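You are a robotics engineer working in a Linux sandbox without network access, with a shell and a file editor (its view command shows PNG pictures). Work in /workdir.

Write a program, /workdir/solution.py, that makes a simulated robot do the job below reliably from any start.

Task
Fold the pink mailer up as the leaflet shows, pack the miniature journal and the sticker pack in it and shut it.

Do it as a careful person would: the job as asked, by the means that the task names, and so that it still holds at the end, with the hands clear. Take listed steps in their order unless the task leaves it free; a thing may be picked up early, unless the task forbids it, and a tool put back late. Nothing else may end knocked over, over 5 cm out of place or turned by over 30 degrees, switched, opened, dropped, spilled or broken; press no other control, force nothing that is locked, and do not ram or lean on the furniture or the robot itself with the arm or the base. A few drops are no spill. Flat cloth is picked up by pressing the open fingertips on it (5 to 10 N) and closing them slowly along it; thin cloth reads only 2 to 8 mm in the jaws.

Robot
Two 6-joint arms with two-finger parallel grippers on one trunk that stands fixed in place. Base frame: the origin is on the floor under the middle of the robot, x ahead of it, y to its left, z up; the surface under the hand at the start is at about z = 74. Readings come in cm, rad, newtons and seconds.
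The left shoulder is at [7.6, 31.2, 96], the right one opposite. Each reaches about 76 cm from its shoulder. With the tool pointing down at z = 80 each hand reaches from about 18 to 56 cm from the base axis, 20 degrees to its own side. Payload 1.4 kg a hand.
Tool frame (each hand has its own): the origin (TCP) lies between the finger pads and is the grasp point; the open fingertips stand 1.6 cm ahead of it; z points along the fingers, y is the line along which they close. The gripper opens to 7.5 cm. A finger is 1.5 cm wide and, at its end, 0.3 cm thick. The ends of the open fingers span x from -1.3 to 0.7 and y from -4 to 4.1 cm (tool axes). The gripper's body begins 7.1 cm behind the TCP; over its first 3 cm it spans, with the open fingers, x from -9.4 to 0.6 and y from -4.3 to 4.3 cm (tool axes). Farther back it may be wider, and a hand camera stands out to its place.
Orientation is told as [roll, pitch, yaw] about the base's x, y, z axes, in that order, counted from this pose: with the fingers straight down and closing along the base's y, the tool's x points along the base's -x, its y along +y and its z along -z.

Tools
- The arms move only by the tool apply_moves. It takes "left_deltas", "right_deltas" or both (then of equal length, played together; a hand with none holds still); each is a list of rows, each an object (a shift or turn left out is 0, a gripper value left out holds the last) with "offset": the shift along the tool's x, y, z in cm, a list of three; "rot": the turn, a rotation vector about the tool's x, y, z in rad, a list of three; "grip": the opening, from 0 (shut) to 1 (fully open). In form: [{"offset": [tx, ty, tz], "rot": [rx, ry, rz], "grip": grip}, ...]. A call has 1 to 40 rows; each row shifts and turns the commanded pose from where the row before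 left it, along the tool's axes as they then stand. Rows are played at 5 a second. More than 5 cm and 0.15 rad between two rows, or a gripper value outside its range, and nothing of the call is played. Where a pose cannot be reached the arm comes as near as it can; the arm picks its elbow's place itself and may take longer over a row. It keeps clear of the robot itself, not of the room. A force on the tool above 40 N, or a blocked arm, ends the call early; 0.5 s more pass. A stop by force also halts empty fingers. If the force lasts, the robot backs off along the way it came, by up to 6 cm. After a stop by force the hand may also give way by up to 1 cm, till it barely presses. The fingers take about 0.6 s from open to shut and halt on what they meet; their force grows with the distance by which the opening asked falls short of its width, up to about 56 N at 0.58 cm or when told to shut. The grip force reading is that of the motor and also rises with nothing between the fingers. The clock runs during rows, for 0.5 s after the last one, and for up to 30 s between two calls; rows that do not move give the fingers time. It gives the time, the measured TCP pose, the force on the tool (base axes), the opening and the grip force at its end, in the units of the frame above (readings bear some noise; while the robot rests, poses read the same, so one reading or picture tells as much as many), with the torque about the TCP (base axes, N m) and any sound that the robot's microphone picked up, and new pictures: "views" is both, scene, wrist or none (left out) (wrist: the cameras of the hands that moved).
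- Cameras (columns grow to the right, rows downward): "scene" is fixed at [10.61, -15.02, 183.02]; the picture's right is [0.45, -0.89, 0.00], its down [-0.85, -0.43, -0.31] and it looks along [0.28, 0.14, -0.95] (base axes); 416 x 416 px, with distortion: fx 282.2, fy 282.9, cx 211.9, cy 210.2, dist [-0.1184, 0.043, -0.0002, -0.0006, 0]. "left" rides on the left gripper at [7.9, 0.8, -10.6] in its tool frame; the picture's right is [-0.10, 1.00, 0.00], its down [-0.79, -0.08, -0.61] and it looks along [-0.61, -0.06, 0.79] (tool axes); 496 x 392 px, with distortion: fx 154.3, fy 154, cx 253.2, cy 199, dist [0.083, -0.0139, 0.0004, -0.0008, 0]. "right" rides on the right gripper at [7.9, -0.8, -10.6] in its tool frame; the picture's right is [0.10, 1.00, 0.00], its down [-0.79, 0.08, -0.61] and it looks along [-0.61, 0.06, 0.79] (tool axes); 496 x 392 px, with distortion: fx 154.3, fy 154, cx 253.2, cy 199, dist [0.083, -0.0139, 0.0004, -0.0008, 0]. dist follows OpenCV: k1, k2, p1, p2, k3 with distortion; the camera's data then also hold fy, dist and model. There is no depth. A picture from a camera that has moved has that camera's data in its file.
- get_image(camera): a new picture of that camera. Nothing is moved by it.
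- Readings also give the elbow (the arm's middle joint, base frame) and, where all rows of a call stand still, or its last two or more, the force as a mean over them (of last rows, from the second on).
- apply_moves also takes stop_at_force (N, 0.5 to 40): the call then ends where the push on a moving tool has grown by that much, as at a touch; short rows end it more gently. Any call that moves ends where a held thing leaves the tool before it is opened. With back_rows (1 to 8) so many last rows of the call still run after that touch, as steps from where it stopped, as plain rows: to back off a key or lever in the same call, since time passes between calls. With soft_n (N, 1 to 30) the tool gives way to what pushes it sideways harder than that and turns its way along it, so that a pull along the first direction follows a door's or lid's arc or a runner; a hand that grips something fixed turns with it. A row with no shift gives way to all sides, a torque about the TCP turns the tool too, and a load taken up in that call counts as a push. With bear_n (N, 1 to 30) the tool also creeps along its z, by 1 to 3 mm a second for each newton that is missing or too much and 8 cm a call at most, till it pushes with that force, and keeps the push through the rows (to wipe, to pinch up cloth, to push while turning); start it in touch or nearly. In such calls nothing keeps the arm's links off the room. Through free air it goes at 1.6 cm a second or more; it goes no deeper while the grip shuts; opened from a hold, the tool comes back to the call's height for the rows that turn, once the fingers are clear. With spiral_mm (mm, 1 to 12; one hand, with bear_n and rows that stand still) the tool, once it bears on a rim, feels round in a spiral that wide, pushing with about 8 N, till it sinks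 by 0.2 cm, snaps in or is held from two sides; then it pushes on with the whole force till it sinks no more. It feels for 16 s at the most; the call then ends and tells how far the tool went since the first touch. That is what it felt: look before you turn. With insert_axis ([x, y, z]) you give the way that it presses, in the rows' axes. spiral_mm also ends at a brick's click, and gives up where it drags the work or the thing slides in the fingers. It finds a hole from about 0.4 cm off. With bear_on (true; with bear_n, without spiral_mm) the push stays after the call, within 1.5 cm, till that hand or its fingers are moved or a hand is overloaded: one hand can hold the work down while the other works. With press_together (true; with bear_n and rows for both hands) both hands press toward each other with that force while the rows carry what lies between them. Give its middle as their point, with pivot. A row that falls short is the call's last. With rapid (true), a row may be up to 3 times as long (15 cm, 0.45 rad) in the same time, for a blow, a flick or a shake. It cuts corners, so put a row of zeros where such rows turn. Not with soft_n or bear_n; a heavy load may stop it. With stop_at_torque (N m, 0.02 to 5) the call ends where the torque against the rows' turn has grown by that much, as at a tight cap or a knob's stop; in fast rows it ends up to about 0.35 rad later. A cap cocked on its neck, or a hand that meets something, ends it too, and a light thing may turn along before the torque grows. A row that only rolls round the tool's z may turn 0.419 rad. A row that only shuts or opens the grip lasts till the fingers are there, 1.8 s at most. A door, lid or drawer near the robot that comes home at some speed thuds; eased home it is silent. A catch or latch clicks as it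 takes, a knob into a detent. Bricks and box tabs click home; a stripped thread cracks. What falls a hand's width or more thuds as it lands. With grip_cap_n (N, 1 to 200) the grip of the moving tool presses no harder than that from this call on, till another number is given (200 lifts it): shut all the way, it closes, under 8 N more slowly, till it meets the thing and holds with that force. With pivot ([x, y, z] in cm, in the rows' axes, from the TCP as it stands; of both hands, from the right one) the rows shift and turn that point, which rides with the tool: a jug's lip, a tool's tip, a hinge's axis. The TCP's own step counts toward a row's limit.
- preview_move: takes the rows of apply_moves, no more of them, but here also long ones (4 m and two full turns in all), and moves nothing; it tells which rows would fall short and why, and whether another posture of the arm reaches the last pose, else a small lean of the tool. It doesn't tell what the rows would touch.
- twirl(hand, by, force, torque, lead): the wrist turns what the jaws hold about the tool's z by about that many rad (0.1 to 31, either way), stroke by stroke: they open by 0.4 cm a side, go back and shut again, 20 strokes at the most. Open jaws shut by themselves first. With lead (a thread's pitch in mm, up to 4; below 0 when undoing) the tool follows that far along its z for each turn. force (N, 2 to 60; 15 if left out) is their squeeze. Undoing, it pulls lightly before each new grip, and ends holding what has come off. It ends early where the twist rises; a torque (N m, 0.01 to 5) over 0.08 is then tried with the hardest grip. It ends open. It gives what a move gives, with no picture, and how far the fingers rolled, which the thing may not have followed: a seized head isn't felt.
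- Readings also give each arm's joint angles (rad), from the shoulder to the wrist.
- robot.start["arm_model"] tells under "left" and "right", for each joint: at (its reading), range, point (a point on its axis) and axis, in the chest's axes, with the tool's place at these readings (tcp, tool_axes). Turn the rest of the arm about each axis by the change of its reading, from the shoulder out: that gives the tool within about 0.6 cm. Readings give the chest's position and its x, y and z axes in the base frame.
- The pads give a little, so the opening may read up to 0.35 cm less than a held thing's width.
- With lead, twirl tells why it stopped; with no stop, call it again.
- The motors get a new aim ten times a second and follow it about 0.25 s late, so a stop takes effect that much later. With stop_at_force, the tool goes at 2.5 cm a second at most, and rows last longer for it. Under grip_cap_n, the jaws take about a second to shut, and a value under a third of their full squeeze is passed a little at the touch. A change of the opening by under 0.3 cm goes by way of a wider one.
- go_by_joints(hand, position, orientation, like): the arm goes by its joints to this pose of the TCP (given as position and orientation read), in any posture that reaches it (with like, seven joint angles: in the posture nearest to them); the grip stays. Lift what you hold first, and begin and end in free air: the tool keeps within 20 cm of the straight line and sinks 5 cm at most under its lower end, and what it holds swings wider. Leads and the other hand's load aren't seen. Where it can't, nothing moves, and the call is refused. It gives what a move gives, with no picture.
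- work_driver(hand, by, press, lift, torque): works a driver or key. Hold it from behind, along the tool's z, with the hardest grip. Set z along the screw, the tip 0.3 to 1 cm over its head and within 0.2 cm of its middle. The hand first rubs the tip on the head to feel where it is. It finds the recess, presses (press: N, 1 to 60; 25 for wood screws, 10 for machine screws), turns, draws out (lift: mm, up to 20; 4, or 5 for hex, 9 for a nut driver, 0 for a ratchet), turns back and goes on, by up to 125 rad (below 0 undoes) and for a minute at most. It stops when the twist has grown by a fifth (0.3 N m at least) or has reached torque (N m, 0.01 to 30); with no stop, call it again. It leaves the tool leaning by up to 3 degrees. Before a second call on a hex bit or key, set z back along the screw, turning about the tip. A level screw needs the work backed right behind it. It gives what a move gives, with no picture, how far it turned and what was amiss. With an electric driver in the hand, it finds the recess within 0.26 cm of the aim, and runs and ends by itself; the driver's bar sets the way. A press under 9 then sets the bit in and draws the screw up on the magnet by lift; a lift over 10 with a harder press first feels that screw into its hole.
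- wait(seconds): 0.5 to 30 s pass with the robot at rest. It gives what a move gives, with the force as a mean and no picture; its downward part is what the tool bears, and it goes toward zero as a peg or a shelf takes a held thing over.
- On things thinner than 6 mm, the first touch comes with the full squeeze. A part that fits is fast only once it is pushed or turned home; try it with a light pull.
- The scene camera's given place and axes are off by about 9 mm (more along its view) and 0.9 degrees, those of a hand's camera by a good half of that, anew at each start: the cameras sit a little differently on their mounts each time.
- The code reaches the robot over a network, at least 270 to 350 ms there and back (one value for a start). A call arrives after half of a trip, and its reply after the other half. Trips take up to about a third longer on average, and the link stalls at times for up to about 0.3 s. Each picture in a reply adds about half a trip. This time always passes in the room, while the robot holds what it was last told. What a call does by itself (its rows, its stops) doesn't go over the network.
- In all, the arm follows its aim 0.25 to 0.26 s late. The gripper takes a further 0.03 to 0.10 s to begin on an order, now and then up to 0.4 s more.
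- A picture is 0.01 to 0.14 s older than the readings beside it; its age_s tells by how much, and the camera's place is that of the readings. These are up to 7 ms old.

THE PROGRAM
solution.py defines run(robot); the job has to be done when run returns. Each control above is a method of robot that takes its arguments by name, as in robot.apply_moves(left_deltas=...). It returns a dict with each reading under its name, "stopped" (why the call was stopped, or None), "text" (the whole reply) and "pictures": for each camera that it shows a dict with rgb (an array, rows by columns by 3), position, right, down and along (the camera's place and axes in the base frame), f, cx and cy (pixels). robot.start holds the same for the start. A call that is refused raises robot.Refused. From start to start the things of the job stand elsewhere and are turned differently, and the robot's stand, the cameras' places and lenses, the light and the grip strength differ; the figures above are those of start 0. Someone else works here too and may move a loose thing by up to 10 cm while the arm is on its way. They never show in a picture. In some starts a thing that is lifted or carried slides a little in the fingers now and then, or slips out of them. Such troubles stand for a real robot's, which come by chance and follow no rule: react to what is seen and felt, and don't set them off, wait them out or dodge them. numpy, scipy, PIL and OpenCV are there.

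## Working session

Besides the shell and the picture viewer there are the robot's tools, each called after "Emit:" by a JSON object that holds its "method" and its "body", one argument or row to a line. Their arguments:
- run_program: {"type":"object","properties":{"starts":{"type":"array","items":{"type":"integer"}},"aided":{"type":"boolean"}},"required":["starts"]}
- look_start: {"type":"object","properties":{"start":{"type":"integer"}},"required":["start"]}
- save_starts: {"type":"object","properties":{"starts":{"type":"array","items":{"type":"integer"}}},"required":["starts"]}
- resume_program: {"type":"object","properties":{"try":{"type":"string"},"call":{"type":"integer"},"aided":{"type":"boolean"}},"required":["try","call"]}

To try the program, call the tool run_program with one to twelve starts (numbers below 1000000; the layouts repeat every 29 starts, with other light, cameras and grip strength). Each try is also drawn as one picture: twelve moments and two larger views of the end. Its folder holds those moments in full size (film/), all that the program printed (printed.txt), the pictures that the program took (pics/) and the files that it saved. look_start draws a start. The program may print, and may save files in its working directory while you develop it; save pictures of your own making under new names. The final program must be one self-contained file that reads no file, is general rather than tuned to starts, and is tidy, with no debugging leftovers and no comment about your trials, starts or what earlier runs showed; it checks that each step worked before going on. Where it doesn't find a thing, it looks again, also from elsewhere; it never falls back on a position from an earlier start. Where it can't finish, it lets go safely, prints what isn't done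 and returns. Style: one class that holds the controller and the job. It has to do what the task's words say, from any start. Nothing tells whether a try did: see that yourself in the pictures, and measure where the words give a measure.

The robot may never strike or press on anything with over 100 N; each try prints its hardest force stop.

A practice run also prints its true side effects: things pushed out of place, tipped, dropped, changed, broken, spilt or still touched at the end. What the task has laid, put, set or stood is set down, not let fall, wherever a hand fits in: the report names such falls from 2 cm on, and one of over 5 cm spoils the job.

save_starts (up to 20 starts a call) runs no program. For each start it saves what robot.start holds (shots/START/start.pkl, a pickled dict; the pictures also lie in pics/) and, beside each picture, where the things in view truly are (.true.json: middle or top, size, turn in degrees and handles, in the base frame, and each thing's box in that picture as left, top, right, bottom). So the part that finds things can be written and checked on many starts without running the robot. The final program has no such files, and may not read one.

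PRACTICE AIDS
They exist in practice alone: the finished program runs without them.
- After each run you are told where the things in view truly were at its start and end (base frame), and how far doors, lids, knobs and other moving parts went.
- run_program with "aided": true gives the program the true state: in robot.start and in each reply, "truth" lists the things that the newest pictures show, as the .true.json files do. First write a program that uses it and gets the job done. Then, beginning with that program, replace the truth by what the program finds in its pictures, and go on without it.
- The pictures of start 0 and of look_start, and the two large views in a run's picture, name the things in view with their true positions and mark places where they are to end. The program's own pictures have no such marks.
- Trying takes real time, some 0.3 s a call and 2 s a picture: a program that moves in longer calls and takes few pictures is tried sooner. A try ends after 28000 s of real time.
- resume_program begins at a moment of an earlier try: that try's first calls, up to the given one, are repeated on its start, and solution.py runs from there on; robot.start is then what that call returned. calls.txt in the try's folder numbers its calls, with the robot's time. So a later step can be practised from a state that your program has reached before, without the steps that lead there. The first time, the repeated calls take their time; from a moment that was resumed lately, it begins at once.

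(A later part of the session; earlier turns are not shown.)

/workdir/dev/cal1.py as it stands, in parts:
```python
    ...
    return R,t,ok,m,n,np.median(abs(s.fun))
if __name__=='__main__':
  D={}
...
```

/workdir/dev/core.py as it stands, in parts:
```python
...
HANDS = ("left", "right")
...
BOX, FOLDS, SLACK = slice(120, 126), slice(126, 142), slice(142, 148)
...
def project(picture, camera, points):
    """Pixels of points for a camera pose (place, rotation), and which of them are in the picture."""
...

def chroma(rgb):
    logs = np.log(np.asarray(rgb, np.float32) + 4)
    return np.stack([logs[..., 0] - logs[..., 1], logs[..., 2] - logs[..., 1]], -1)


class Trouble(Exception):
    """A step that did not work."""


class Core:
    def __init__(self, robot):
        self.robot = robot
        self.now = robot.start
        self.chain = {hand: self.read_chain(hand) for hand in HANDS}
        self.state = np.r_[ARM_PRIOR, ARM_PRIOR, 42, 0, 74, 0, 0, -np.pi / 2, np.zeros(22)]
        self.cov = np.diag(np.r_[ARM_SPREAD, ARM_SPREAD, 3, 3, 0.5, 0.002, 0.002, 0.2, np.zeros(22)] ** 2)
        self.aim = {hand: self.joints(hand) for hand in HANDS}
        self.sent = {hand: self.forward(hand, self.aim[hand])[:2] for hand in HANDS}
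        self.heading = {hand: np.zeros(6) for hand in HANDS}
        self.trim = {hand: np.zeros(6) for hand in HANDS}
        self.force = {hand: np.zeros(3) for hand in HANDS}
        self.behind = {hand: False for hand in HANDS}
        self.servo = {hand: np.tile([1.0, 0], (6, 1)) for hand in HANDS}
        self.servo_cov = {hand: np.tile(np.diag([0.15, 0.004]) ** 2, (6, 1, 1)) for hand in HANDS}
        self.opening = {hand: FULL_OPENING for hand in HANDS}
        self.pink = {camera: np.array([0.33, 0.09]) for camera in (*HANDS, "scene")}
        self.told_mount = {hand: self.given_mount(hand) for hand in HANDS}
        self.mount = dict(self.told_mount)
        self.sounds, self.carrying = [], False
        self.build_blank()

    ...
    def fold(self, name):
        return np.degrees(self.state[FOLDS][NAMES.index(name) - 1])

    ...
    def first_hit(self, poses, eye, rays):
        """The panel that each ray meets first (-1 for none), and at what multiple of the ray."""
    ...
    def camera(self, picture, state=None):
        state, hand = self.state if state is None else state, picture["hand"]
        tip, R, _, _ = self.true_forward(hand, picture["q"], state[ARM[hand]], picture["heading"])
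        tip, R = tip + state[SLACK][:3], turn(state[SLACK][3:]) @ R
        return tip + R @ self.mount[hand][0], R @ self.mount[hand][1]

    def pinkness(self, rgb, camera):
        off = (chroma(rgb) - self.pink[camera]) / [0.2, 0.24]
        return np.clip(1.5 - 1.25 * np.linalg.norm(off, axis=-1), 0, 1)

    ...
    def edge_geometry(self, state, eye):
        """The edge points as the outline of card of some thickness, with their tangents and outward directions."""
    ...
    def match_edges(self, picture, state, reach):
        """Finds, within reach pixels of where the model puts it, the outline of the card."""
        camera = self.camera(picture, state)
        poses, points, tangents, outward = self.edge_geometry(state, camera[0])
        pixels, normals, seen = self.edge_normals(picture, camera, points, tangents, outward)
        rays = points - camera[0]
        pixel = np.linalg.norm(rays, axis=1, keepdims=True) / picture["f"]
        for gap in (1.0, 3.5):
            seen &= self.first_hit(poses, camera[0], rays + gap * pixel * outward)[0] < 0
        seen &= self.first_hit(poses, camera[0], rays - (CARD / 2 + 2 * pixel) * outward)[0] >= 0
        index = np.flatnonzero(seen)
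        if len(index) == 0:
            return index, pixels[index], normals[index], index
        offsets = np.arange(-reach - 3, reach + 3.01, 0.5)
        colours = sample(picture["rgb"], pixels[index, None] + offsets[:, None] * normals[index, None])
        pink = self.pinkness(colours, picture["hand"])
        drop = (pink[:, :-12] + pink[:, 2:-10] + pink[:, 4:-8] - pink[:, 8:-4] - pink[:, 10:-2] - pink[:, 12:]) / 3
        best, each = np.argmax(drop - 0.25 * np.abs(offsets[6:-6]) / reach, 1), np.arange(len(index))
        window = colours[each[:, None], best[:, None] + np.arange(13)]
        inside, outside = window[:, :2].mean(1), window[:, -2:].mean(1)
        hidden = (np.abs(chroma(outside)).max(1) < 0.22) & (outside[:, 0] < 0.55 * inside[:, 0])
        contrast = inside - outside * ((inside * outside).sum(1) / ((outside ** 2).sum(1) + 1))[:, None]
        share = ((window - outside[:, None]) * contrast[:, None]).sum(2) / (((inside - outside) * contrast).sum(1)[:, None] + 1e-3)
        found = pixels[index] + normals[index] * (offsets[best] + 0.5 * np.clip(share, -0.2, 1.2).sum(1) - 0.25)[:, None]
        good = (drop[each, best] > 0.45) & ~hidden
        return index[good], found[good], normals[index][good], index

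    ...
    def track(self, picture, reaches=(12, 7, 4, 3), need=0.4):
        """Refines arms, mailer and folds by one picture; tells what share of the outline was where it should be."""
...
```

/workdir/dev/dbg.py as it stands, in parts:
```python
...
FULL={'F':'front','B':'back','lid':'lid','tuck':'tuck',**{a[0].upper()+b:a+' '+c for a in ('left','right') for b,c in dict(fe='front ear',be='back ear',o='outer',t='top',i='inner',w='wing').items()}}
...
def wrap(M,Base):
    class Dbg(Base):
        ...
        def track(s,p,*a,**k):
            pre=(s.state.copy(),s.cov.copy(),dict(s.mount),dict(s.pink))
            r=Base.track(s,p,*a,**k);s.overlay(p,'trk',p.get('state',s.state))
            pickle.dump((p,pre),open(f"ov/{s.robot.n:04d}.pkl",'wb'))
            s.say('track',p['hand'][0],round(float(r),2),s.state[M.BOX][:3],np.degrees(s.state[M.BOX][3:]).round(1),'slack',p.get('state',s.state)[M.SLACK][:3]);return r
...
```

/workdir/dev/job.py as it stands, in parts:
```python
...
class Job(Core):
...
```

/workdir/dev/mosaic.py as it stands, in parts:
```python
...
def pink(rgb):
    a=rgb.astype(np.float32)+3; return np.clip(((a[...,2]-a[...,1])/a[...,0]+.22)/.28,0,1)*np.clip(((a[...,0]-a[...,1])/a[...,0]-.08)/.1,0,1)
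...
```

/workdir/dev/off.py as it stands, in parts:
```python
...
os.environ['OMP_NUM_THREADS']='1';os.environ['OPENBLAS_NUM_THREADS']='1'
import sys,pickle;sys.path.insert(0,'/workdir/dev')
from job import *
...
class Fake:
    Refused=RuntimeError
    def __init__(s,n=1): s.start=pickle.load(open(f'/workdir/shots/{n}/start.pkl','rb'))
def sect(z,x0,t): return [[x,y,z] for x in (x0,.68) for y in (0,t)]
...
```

View /workdir/view/a.png

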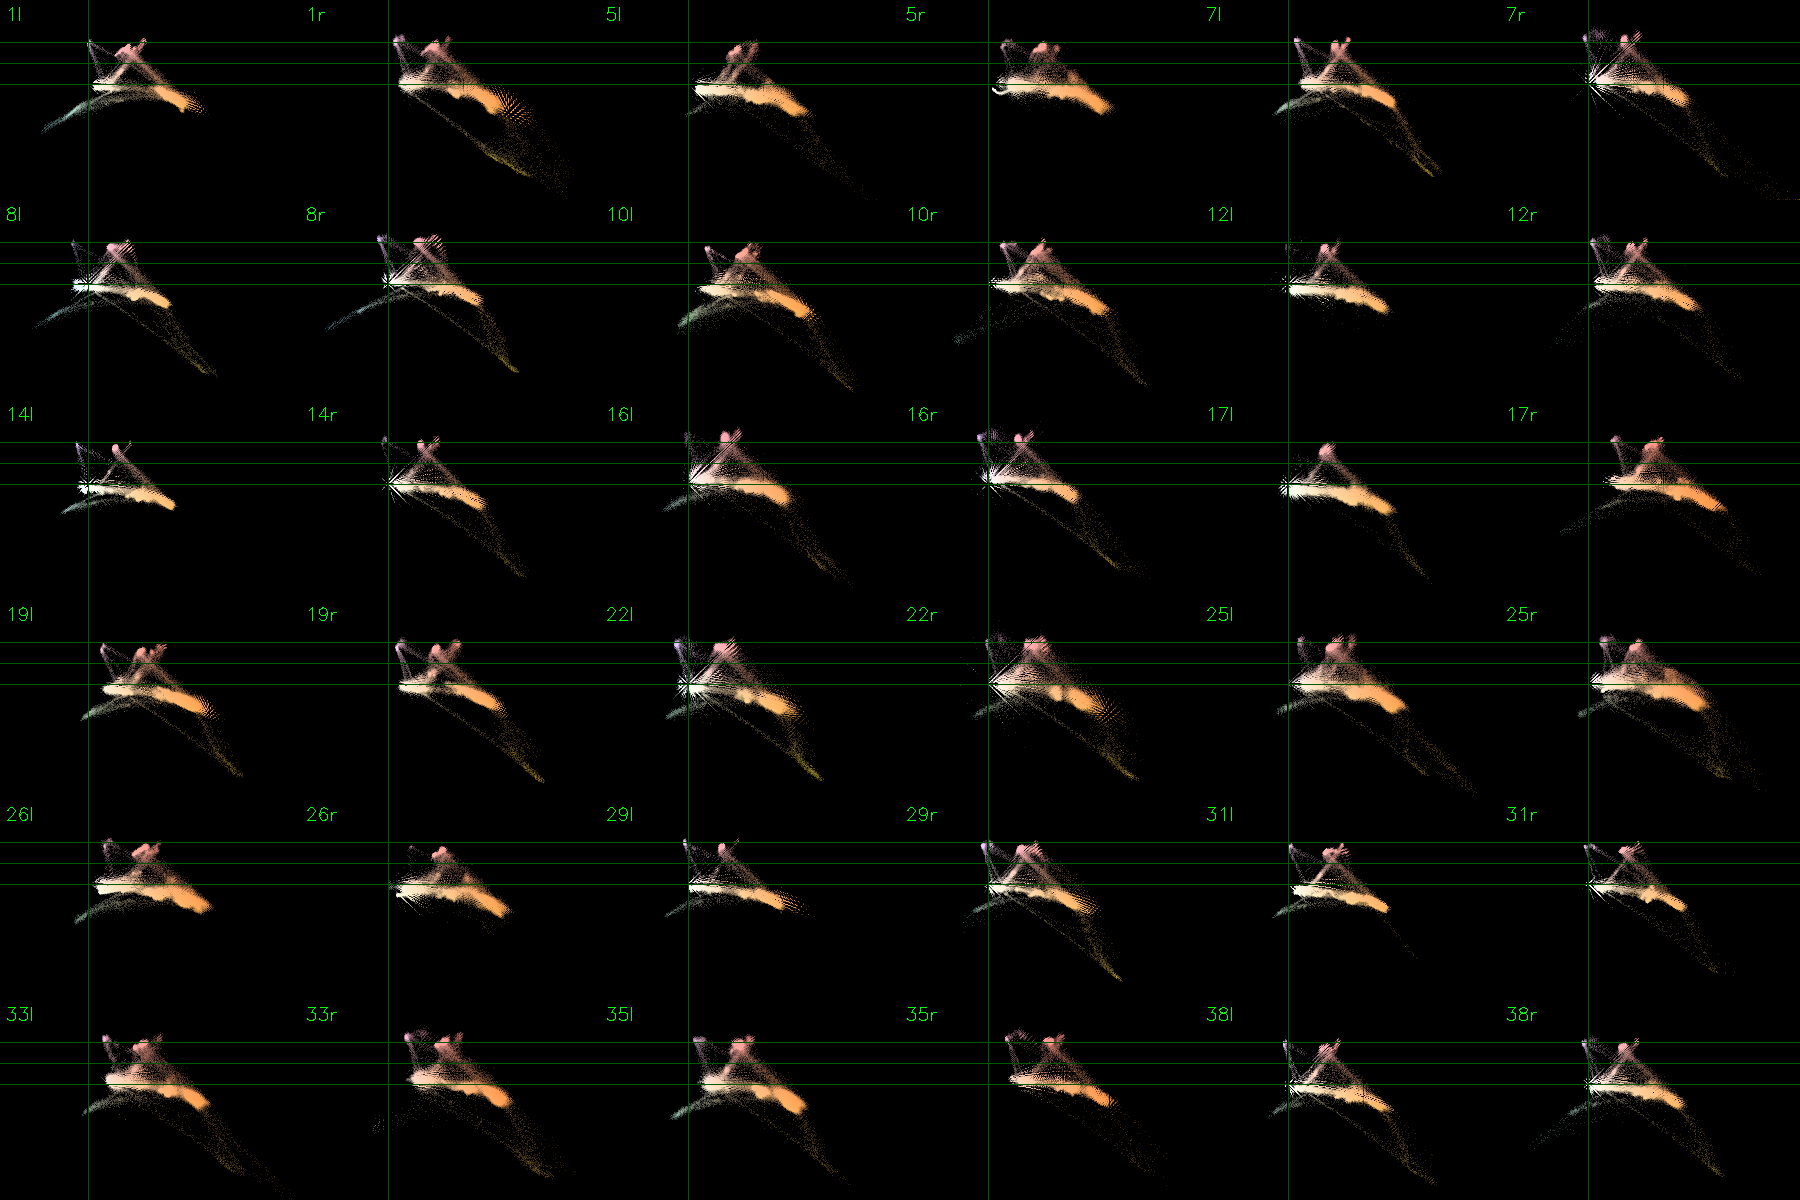

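```bash
cd /workdir; python3 - <<'E'
s=open('dev/core.py').read()
a=s.index("def chroma");b=s.index("class Trouble")
s=s[:a]+'''def chroma(rgb):
    """How magenta colours are, which warm or cool light leaves alone, and how warm they are."""
    red, green, blue = np.moveaxis(np.log(np.asarray(rgb, np.float32) + 4), -1, 0)
    return red + blue - 2 * green, red - blue


'''+s[b:]
s=s.replace("self.pink = {camera: np.array([0.33, 0.09]) for camera in (*HANDS, \"scene\")}","self.card_warmth = {hand: 0.3 for hand in HANDS}")
s=s.replace('''        off = (chroma(rgb) - self.pink[camera]) / [0.2, 0.24]
        return np.clip(1.5 - 1.25 * np.linalg.norm(off, axis=-1), 0, 1)''','''        magenta, warmth = chroma(rgb)
        warmth = warmth - self.card_warmth[camera]
        return np.clip((magenta - 0.15 * np.maximum(warmth, 0) - 0.04) / 0.26, 0, 1) * np.clip(2.8 + 10 * warmth, 0, 1)''')
s=s.replace("hidden = (np.abs(chroma(outside)).max(1) < 0.22) & (","hidden = (chroma(outside)[1] < self.card_warmth[picture[\"hand\"]] + 0.12) & (")
open('dev/core.py','w').write(s)
s=open('dev/dbg.py').read().replace(",dict(s.pink))",",dict(s.card_warmth))");open('dev/dbg.py','w').write(s)
E
cat > dev/retrack.py <<'E'
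"retrack.py files: replays saved tracking problems"
import sys;sys.path.insert(0,'/workdir/dev')
from off import *
import re,time,dbg
def load(f):
    p,pre=pickle.load(open(f,'rb'));fk=Fake();d=os.path.dirname(os.path.dirname(f))
    if os.path.exists(d+'/start.pkl'): fk.start=pickle.load(open(d+'/start.pkl','rb'))
    s=Job(fk);s.state,s.cov,s.mount=pre[:3]
    s.card_warmth=pre[3] if 'scene' not in pre[3] else dict(left=.35,right=.42)
    return s,p
def draw(s,p,state):
    im=cv2.resize(p['rgb'][...,::-1],None,fx=2,fy=2,interpolation=cv2.INTER_CUBIC);im=(255*(im/255)**.75).astype(np.uint8)
    cam=s.camera(p,state);poses,P,_,_=s.edge_geometry(state,cam[0]);uv,ok=project(p,cam,P);ok&=s.first_hit(poses,cam[0],P-cam[0])[1]>.97
    for u in uv[ok]: cv2.circle(im,tuple(int(a) for a in u*2+1),1,(255,255,0),-1)
    for u in p.get('found',[]): cv2.circle(im,tuple(int(a) for a in u*2+1),2,(0,255,0),-1)
    return cv2.rotate(im,cv2.ROTATE_180)
def show(T,n=2,k=1):
    T=T+[0*T[0]]*(-len(T)%n);cv2.imwrite('/workdir/view/a.png',cv2.resize(np.vstack([np.hstack(T[i:i+n]) for i in range(0,len(T),n)]),None,fx=k,fy=k,interpolation=cv2.INTER_AREA))
if __name__=='__main__':
  T=[]
  for f in sys.argv[1:]:
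    s,p=load(f);t=time.time();r=s.track(p,(24,12,7,4,3));n=int(f[-8:-4]);L=open(f[:-11]+'log.txt').read()
    tr=re.search(rf'\[{n}\] +TRUE (.*)',L);tr=re.sub(r' (F|Lbe|Lfe|Lo|Lt|Li|Rbe|Rfe|Ro|Rt|Ri)=\d+','',tr[1]) if tr else ''
    print(f[5:8],n,p['hand'][0],f'{r:.2f}',s.state[BOX][:3]-[.34,-.07,0],np.degrees(s.state[BOX][5]).round(1),' '.join(f'{k}={s.fold(dbg.FULL[k]):.0f}' for k in('B','lid','tuck','Lw','Rw')),'|',tr,f'{time.time()-t:.1f}s');T.append(draw(s,p,p['state']))
  show(T[:6],3,.6)
E
python3 dev/retrack.py runs/068*/ov/0330.pkl runs/076*/ov/*.pkl runs/075*/ov/*.pkl runs/073*/ov/*.pkl runs/067*/ov/*.pkl
```

```text
068 330 r 0.84 [40.89  0.26 74.03] -88.9 B=88 lid=18 tuck=10 Lw=6 Rw=-2 | ([41.1, 0.2, 74.1], -89.0, 0) B=90 lid=14 tuck=5 Lw=5 0.1s
076 399 r 0.93 [36.73  0.02 74.13] -86.8 B=92 lid=84 tuck=89 Lw=90 Rw=90 | ([36.8, 0.3, 74.1], -87.0, 0) B=91 lid=91 tuck=89 Lw=94 Rw=94 0.1s
076 402 l 0.97 [36.71  0.44 74.09] -87.2 B=91 lid=86 tuck=90 Lw=90 Rw=90 | ([36.8, 0.3, 74.1], -87.0, 0) B=91 lid=91 tuck=89 Lw=94 Rw=94 0.1s
075 357 l 0.85 [39.84 -0.04 74.1 ] -92.6 B=85 lid=5 tuck=60 Lw=88 Rw=-1 | ([39.8, -0.3, 74.1], -93.0, 0) B=84 tuck=59 Lw=95 0.1s
075 364 r 0.84 [37.66  0.1  74.11] -89.2 B=86 lid=4 tuck=64 Lw=102 Rw=-2 | ([37.7, 0.2, 74.1], -90.0, 0) lid=4 tuck=60 Lw=95 0.1s
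075 375 l 0.77 [37.97  0.63 74.06] -87.9 B=84 lid=5 tuck=61 Lw=91 Rw=103 | ([38.0, 0.5, 74.1], -88.0, 0) tuck=59 Lw=95 Rw=94 0.1s
073 323 l 0.80 [41.74  0.12 73.96] -90.7 B=86 lid=-2 tuck=-2 Lw=-0 Rw=-3 | ([41.7, 0.1, 74.1], -91.0, 0) Lw=5 0.1s
073 346 l 0.88 [39.93 -0.07 74.01] -91.5 B=86 lid=2 tuck=64 Lw=5 Rw=-2 | ([39.9, -0.2, 74.1], -92.0, 0) lid=5 tuck=59 Lw=5 0.1s
073 357 l 0.83 [39.86  0.   74.1 ] -92.5 B=85 lid=5 tuck=61 Lw=88 Rw=-1 | ([39.8, -0.3, 74.1], -93.0, 0) B=84 tuck=59 Lw=82 0.1s
073 364 r 0.84 [37.67  0.11 74.12] -89.5 B=85 lid=4 tuck=64 Lw=92 Rw=-2 | ([37.7, 0.3, 74.1], -90.0, 0) lid=4 tuck=60 Lw=82 0.1s
073 375 l 0.84 [37.89  0.64 74.09] -88.4 B=85 lid=4 tuck=61 Lw=80 Rw=94 | ([37.9, 0.5, 74.1], -89.0, 0) tuck=59 Lw=82 Rw=83 0.1s
067 322 l 0.81 [41.7   0.17 74.05] -90.6 B=87 lid=-3 tuck=-9 Lw=-0 Rw=-5 |  0.1s
067 323 r 0.83 [41.68  0.08 74.1 ] -90.5 B=87 lid=-2 tuck=-12 Lw=0 Rw=-5 | ([41.7, 0.1, 74.1], -91.0, 0) Lw=5 0.1s
```

View /workdir/view/a.png

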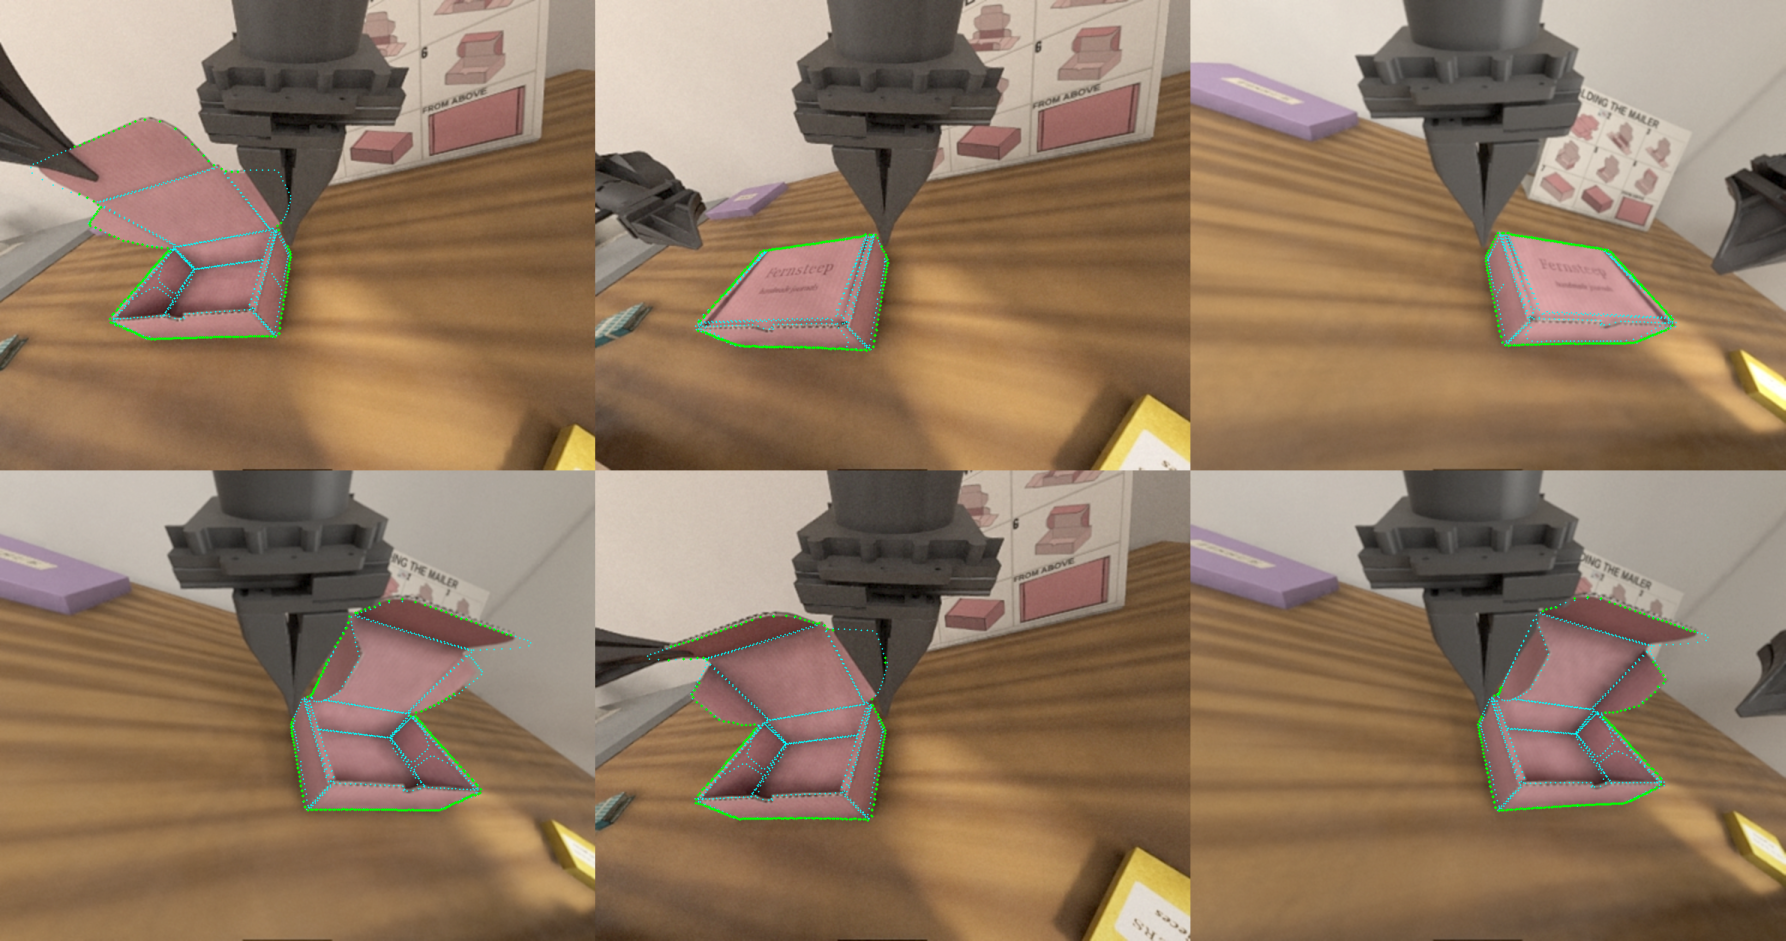

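```bash
cd /workdir; ls; ls dev; wc -l dev/*.py; cat dev/core.py
```

```text
dev
pics
runs
shots
solution.py
start0
view
C
L
T
V
X
__pycache__
an1.py
an2.py
an3.py
an4.py
cal1.pkl
cal1.py
cal2.py
cal3.py
core.py
dbg.py
ex.py
fing.py
fing2.py
geom.py
job.py
lib0.py
mont.py
mosaic.pkl
mosaic.py
off.py
plan.py
rebuild.py
retrack.py
showmos.py
summ.py
tops.py
   19 dev/an1.py
   16 dev/an2.py
    7 dev/an3.py
    8 dev/an4.py
   47 dev/cal1.py
   27 dev/cal2.py
   43 dev/cal3.py
  591 dev/core.py
   68 dev/dbg.py
   49 dev/ex.py
   20 dev/fing.py
   33 dev/fing2.py
   22 dev/geom.py
  352 dev/job.py
   65 dev/lib0.py
   16 dev/mont.py
   41 dev/mosaic.py
   62 dev/off.py
   60 dev/plan.py
   20 dev/rebuild.py
   25 dev/retrack.py
    9 dev/showmos.py
   11 dev/summ.py
   12 dev/tops.py
 1623 total
"""Folds the pink roll-end mailer, packs the journal and the sticker pack, and shuts it.

Lengths are in cm. The mailer's frame has its origin on the table under the middle of the
floor panel, x towards its right wall, y towards its lid and z up. A hand's pose is the
pair (place of the shut fingertips, rotation of the tool).
"""
import re
from collections import namedtuple

import cv2
import numpy as np
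from scipy.optimize import least_squares
from scipy.spatial.transform import Rotation

HANDS = ("left", "right")
JOINTS = [0, 1, 3, 4, 5, 6]
TIP = np.array([0.1, 0.0, 1.6])
FULL_OPENING = 7.5
FINGER_OUTLINE = np.array([[0.65, 0.165, 1.6], [0.69, 0.627, -1.07], [0.76, 2.24, -5.0]]) - TIP
JOINT_DRAG = np.array([0.0065, 0.006, 0.005, 0.014, 0.014, 0.016])
JOINT_DRAG_PER_LOAD = np.array([0, 0.0021, 0.003, 0.005, 0, 0])
JOINT_BIAS_PER_LOAD = np.array([0, -0.0003, -0.00055, -0.006, -0.01, 0])
JOINT_SCATTER = np.array([0.003, 0.006, 0.005, 0.009, 0.007, 0.008])
JOINT_STIFFNESS = np.array([80, 80, 80, 10, 10, 10])
JOINT_LAG = np.array([0, 0, 0, 0.5, 0.5, 0.5])
CARD = 0.17

# A waypoint: the fingertips' place, the tool's rotation, the opening, and the force to exert there.
Stop = namedtuple("Stop", "place axes opening force", defaults=(None, np.zeros(3)))

# An arm's error terms: joint zeros, sag, play, and a small twist at each joint and at the tool.
ARM_PRIOR = np.r_[[0] * 6, 0, 0, 0, 0.008, 0.015, 0, -0.002, -0.001, -0.001, -0.002, -0.003, -0.004, [0] * 42]
ARM_SPREAD = np.r_[0.012, 0.015, 0.015, 0.04, 0.04, 0.04, 0, 0.002, 0.002, 0.008, 0.008, 0, [0.0015] * 3, [0.0025] * 3,
                   ([0.1] * 3 + [0.004] * 3) * 6, [0.25] * 3, [0.01] * 3]
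ARM = {"left": slice(0, 60), "right": slice(60, 120)}
BOX, FOLDS, SLACK = slice(120, 126), slice(126, 142), slice(142, 148)


def blank_panels():
    """The die-cut: each panel's parent, hinge point, hinge axis and outline when flat."""
    def both(half):
        return half + [(-x, y) for x, y in half[::-1]]

    def mirrored(points, sx, sy=1):
        return [(sx * x, sy * y) for x, y in points][::sx * sy]

    ear = [(9.48, 6.2), (14.65, 6.2), (15.03, 6.6), (15.03, 10.05), (12.6, 11.4), (9.48, 11.62)]
    outer = [(9.82, -5.95), (15.72, -6.03), (15.72, 6.03), (9.82, 5.95)]
    top = [(15.72, -5.62), (16.4, -5.62), (16.4, 5.62), (15.72, 5.62)]
    inner = [(16.4, -5.6), (22.15, -5.33), (22.15, -4.2), (22.45, -4.0), (22.45, -2.2), (22.15, -2.0),
             (22.15, 2.0), (22.45, 2.2), (22.45, 4.0), (22.15, 4.2), (22.15, 5.33), (16.4, 5.6)]
    wing = [(8.7, 12.1), (9.6, 12.2), (10.5, 12.65), (11.5, 13.55), (12.6, 15.0), (13.8, 16.95), (13.8, 20.95),
            (8.7, 22.7)]
    panels = {
        "floor": (None, (0, 0), (1, 0), both([(9.82, -5.9), (9.82, 5.9)])),
        "front": ("floor", (0, -5.9), (-1, 0),
                  both([(0.45, -10.8), (0.9, -11.15), (1.12, -11.8), (9.48, -11.8), (9.48, -5.9)])),
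        "back": ("floor", (0, 5.9), (1, 0), both([(9.48, 5.9), (9.48, 11.8)])),
        "lid": ("back", (0, 11.8), (1, 0), both([(8.7, 11.8), (8.7, 23.25)])),
        "tuck": ("lid", (0, 23.25), (1, 0), both([(8.33, 23.25), (8.33, 27.0), (8.0, 27.95), (7.35, 28.55), (6.4, 28.8)])),
    }
    for side, s in (("left", -1), ("right", 1)):
        panels[side + " front ear"] = ("front", (s * 9.48, 0), (0, -s), mirrored(ear, s, -1))
        panels[side + " back ear"] = ("back", (s * 9.48, 0), (0, -s), mirrored(ear, s))
        panels[side + " outer"] = ("floor", (s * 9.82, 0), (0, -s), mirrored(outer, s))
        panels[side + " top"] = (side + " outer", (s * 15.72, 0), (0, -s), mirrored(top, s))
        panels[side + " inner"] = (side + " top", (s * 16.4, 0), (0, -s), mirrored(inner, s))
        panels[side + " wing"] = ("lid", (s * 8.7, 0), (0, -s), mirrored(wing, s))
    return {name: (parent, np.array([*point, 0.1]), np.array([*axis, 0.0]), np.array(outline))
            for name, (parent, point, axis, outline) in panels.items()}


PANELS = blank_panels()
NAMES = list(PANELS)


def turn(vector):
    return cv2.Rodrigues(np.asarray(vector, float))[0]


def turn_of(matrix):
    return Rotation.from_matrix(matrix).as_rotvec()


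def unit(v):
    v = np.asarray(v, float)
    return v / (np.linalg.norm(v, axis=-1, keepdims=True) + 1e-12)


def tool_axes(fingers, camera_side):
    """The tool's rotation with its fingers along one direction and its camera towards another."""
    z = unit(fingers)
    y = unit(np.cross(z, camera_side))
    return np.column_stack([np.cross(y, z), y, z])


def project(picture, camera, points):
    """Pixels of points for a camera pose (place, rotation), and which of them are in the picture."""
    local = (points - camera[0]) @ camera[1]
    depth = np.maximum(local[..., 2], 0.3)
    x, y = local[..., 0] / depth, local[..., 1] / depth
    seen = (local[..., 2] > 1) & (x * x + y * y < 3.6)
    r2 = np.minimum(x * x + y * y, 3.6)
    k1, k2, p1, p2, k3 = picture.get("dist", np.zeros(5))
    radial = 1 + r2 * (k1 + r2 * (k2 + r2 * k3))
    u = picture["f"] * (x * radial + 2 * p1 * x * y + p2 * (r2 + 2 * x * x)) + picture["cx"]
    v = picture.get("fy", picture["f"]) * (y * radial + p1 * (r2 + 2 * y * y) + 2 * p2 * x * y) + picture["cy"]
    rows, columns = picture["rgb"].shape[:2]
    return np.stack([u, v], -1), seen & (u > 3) & (v > 3) & (u < columns - 4) & (v < rows - 4)


def sample(image, pixels):
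    grid = np.atleast_3d(pixels.reshape(-1, pixels.shape[-2], 2)).astype(np.float32)
    values = cv2.remap(np.asarray(image, np.float32), grid, None, cv2.INTER_LINEAR, borderMode=cv2.BORDER_REPLICATE)
    return values.reshape(pixels.shape[:-1] + image.shape[2:])


def chroma(rgb):
    """How magenta colours are, which warm or cool light leaves alone, and how warm they are."""
    red, green, blue = np.moveaxis(np.log(np.asarray(rgb, np.float32) + 4), -1, 0)
    return red + blue - 2 * green, red - blue


class Trouble(Exception):
    """A step that did not work."""


class Core:
    def __init__(self, robot):
        self.robot = robot
        self.now = robot.start
        self.chain = {hand: self.read_chain(hand) for hand in HANDS}
        self.state = np.r_[ARM_PRIOR, ARM_PRIOR, 42, 0, 74, 0, 0, -np.pi / 2, np.zeros(22)]
        self.cov = np.diag(np.r_[ARM_SPREAD, ARM_SPREAD, 3, 3, 0.5, 0.002, 0.002, 0.2, np.zeros(22)] ** 2)
        self.aim = {hand: self.joints(hand) for hand in HANDS}
        self.sent = {hand: self.forward(hand, self.aim[hand])[:2] for hand in HANDS}
        self.heading = {hand: np.zeros(6) for hand in HANDS}
        self.trim = {hand: np.zeros(6) for hand in HANDS}
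        self.force = {hand: np.zeros(3) for hand in HANDS}
        self.behind = {hand: False for hand in HANDS}
        self.servo = {hand: np.tile([1.0, 0], (6, 1)) for hand in HANDS}
        self.servo_cov = {hand: np.tile(np.diag([0.15, 0.004]) ** 2, (6, 1, 1)) for hand in HANDS}
        self.opening = {hand: FULL_OPENING for hand in HANDS}
        self.card_warmth = {hand: 0.3 for hand in HANDS}
        self.told_mount = {hand: self.given_mount(hand) for hand in HANDS}
        self.mount = dict(self.told_mount)
        self.sounds, self.carrying = [], False
        self.build_blank()

    # ---------------------------------------------------------------- arm model

    def read_chain(self, hand):
        model, chest = self.robot.start["arm_model"][hand], np.array(self.now["chest position"])
        axes = Rotation.from_matrix(np.array(model["tool_axes"]).T).as_matrix()
        return dict(at=np.array(model["at"])[JOINTS], range=np.array(model["range"])[JOINTS],
                    point=np.array(model["point"])[JOINTS] + chest, axis=unit(np.array(model["axis"])[JOINTS]),
                    tip=np.array(model["tcp"]) + chest + axes @ TIP, axes=axes)

    def forward(self, hand, q, twists=None):
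        """Fingertip place, tool rotation, Jacobian and link frames at joint angles q."""
        chain = self.chain[hand]
        R, t, frames = np.eye(3), np.zeros(3), []
        for i, point in enumerate([*chain["point"], chain["tip"]]):
            step = turn(chain["axis"][i] * (q[i] - chain["at"][i])) if i < 6 else np.eye(3)
            frames.append((R @ point + t, R))
            if twists is not None:
                step, t = turn(twists[i, 3:]) @ step, t + R @ twists[i, :3]
            t, R = t + R @ (point - step @ point), R @ step
        tip = R @ chain["tip"] + t
        axes = np.array([frame[1] @ axis for frame, axis in zip(frames, chain["axis"])])
        levers = tip - np.array([frame[0] for frame in frames[:6]])
        return tip, R @ chain["axes"], np.vstack([np.cross(axes, levers).T, axes.T]), frames

    def gravity(self, hand, q):
        """The torque (N m) that the links' weight puts on each joint."""
        tip, R, jacobian, frames = self.forward(hand, q)
        at = np.array([frame[0] for frame in frames[:6]])
        masses = np.array([0, 1.47, 0.98, 0.47, 0.4, 0.6])
        middles = np.array([at[0], (at[1] + at[2]) / 2, (at[2] + at[3]) / 2, 0.3 * at[3] + 0.7 * at[4], at[5],
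                            tip + R @ [-4.5, 0, -11.6]])
        moments = np.cumsum((masses[:, None] * middles)[::-1], 0)[::-1] - np.cumsum(masses[::-1])[::-1, None] * at
        return (np.cross(moments, [0, 0, -0.0981]) * jacobian[3:].T).sum(1)

    def true_forward(self, hand, q, terms=None, heading=None):
        """As forward, but where the hand truly is when the motors read q."""
        terms = self.state[ARM[hand]] if terms is None else terms
        heading = self.heading[hand] if heading is None else heading
        bent = q + terms[:6] + terms[6:12] * self.gravity(hand, q) + terms[12:18] * heading
        return self.forward(hand, bent, terms[18:].reshape(7, 6))

    def solve(self, hand, pose, q, twists=None):
        q = np.array(q, float)
        for _ in range(40):
            tip, R, jacobian, _ = self.forward(hand, q, twists)
            miss = np.r_[pose[0] - tip, 20 * turn_of(pose[1] @ R.T)]
            if np.abs(miss).max() < 0.003:
                return q
            jacobian[3:] *= 20
            step = np.linalg.solve(jacobian.T @ jacobian + 0.02 * np.eye(6), jacobian.T @ miss)
            q += step / max(1, np.abs(step).max() / 0.4)
        return None

    def inverse(self, hand, pose, q=None):
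        """Motor angles that truly bring the hand to a pose, or None where it is out of reach."""
        terms, limits = self.state[ARM[hand]], self.chain[hand]["range"]
        q = self.solve(hand, pose, self.aim[hand] if q is None else q, terms[18:].reshape(7, 6))
        if q is None:
            return None
        q = q - terms[:6] - terms[6:12] * self.gravity(hand, q)
        return q if np.all((q > limits[:, 0] + 0.06) & (q < limits[:, 1] - 0.06)) else None

    def read_pose(self, hand):
        R = Rotation.from_euler("xyz", self.now[hand + "_orientation"]).as_matrix() @ np.diag([-1.0, 1, -1])
        return np.array(self.now[hand + "_position"]) + R @ TIP, R

    def joints(self, hand):
        return np.array(self.now[hand + "_joint angles"])[JOINTS]

    def where(self, hand):
        return self.true_forward(hand, self.joints(hand))[:2]

    def aimed(self, hand):
        return self.true_forward(hand, self.aim[hand], heading=np.zeros(6))[:2]

    def width(self, hand):
        return self.now[hand + "_width"]

    # ---------------------------------------------------------------- motion

    def play(self, tracks, **options):
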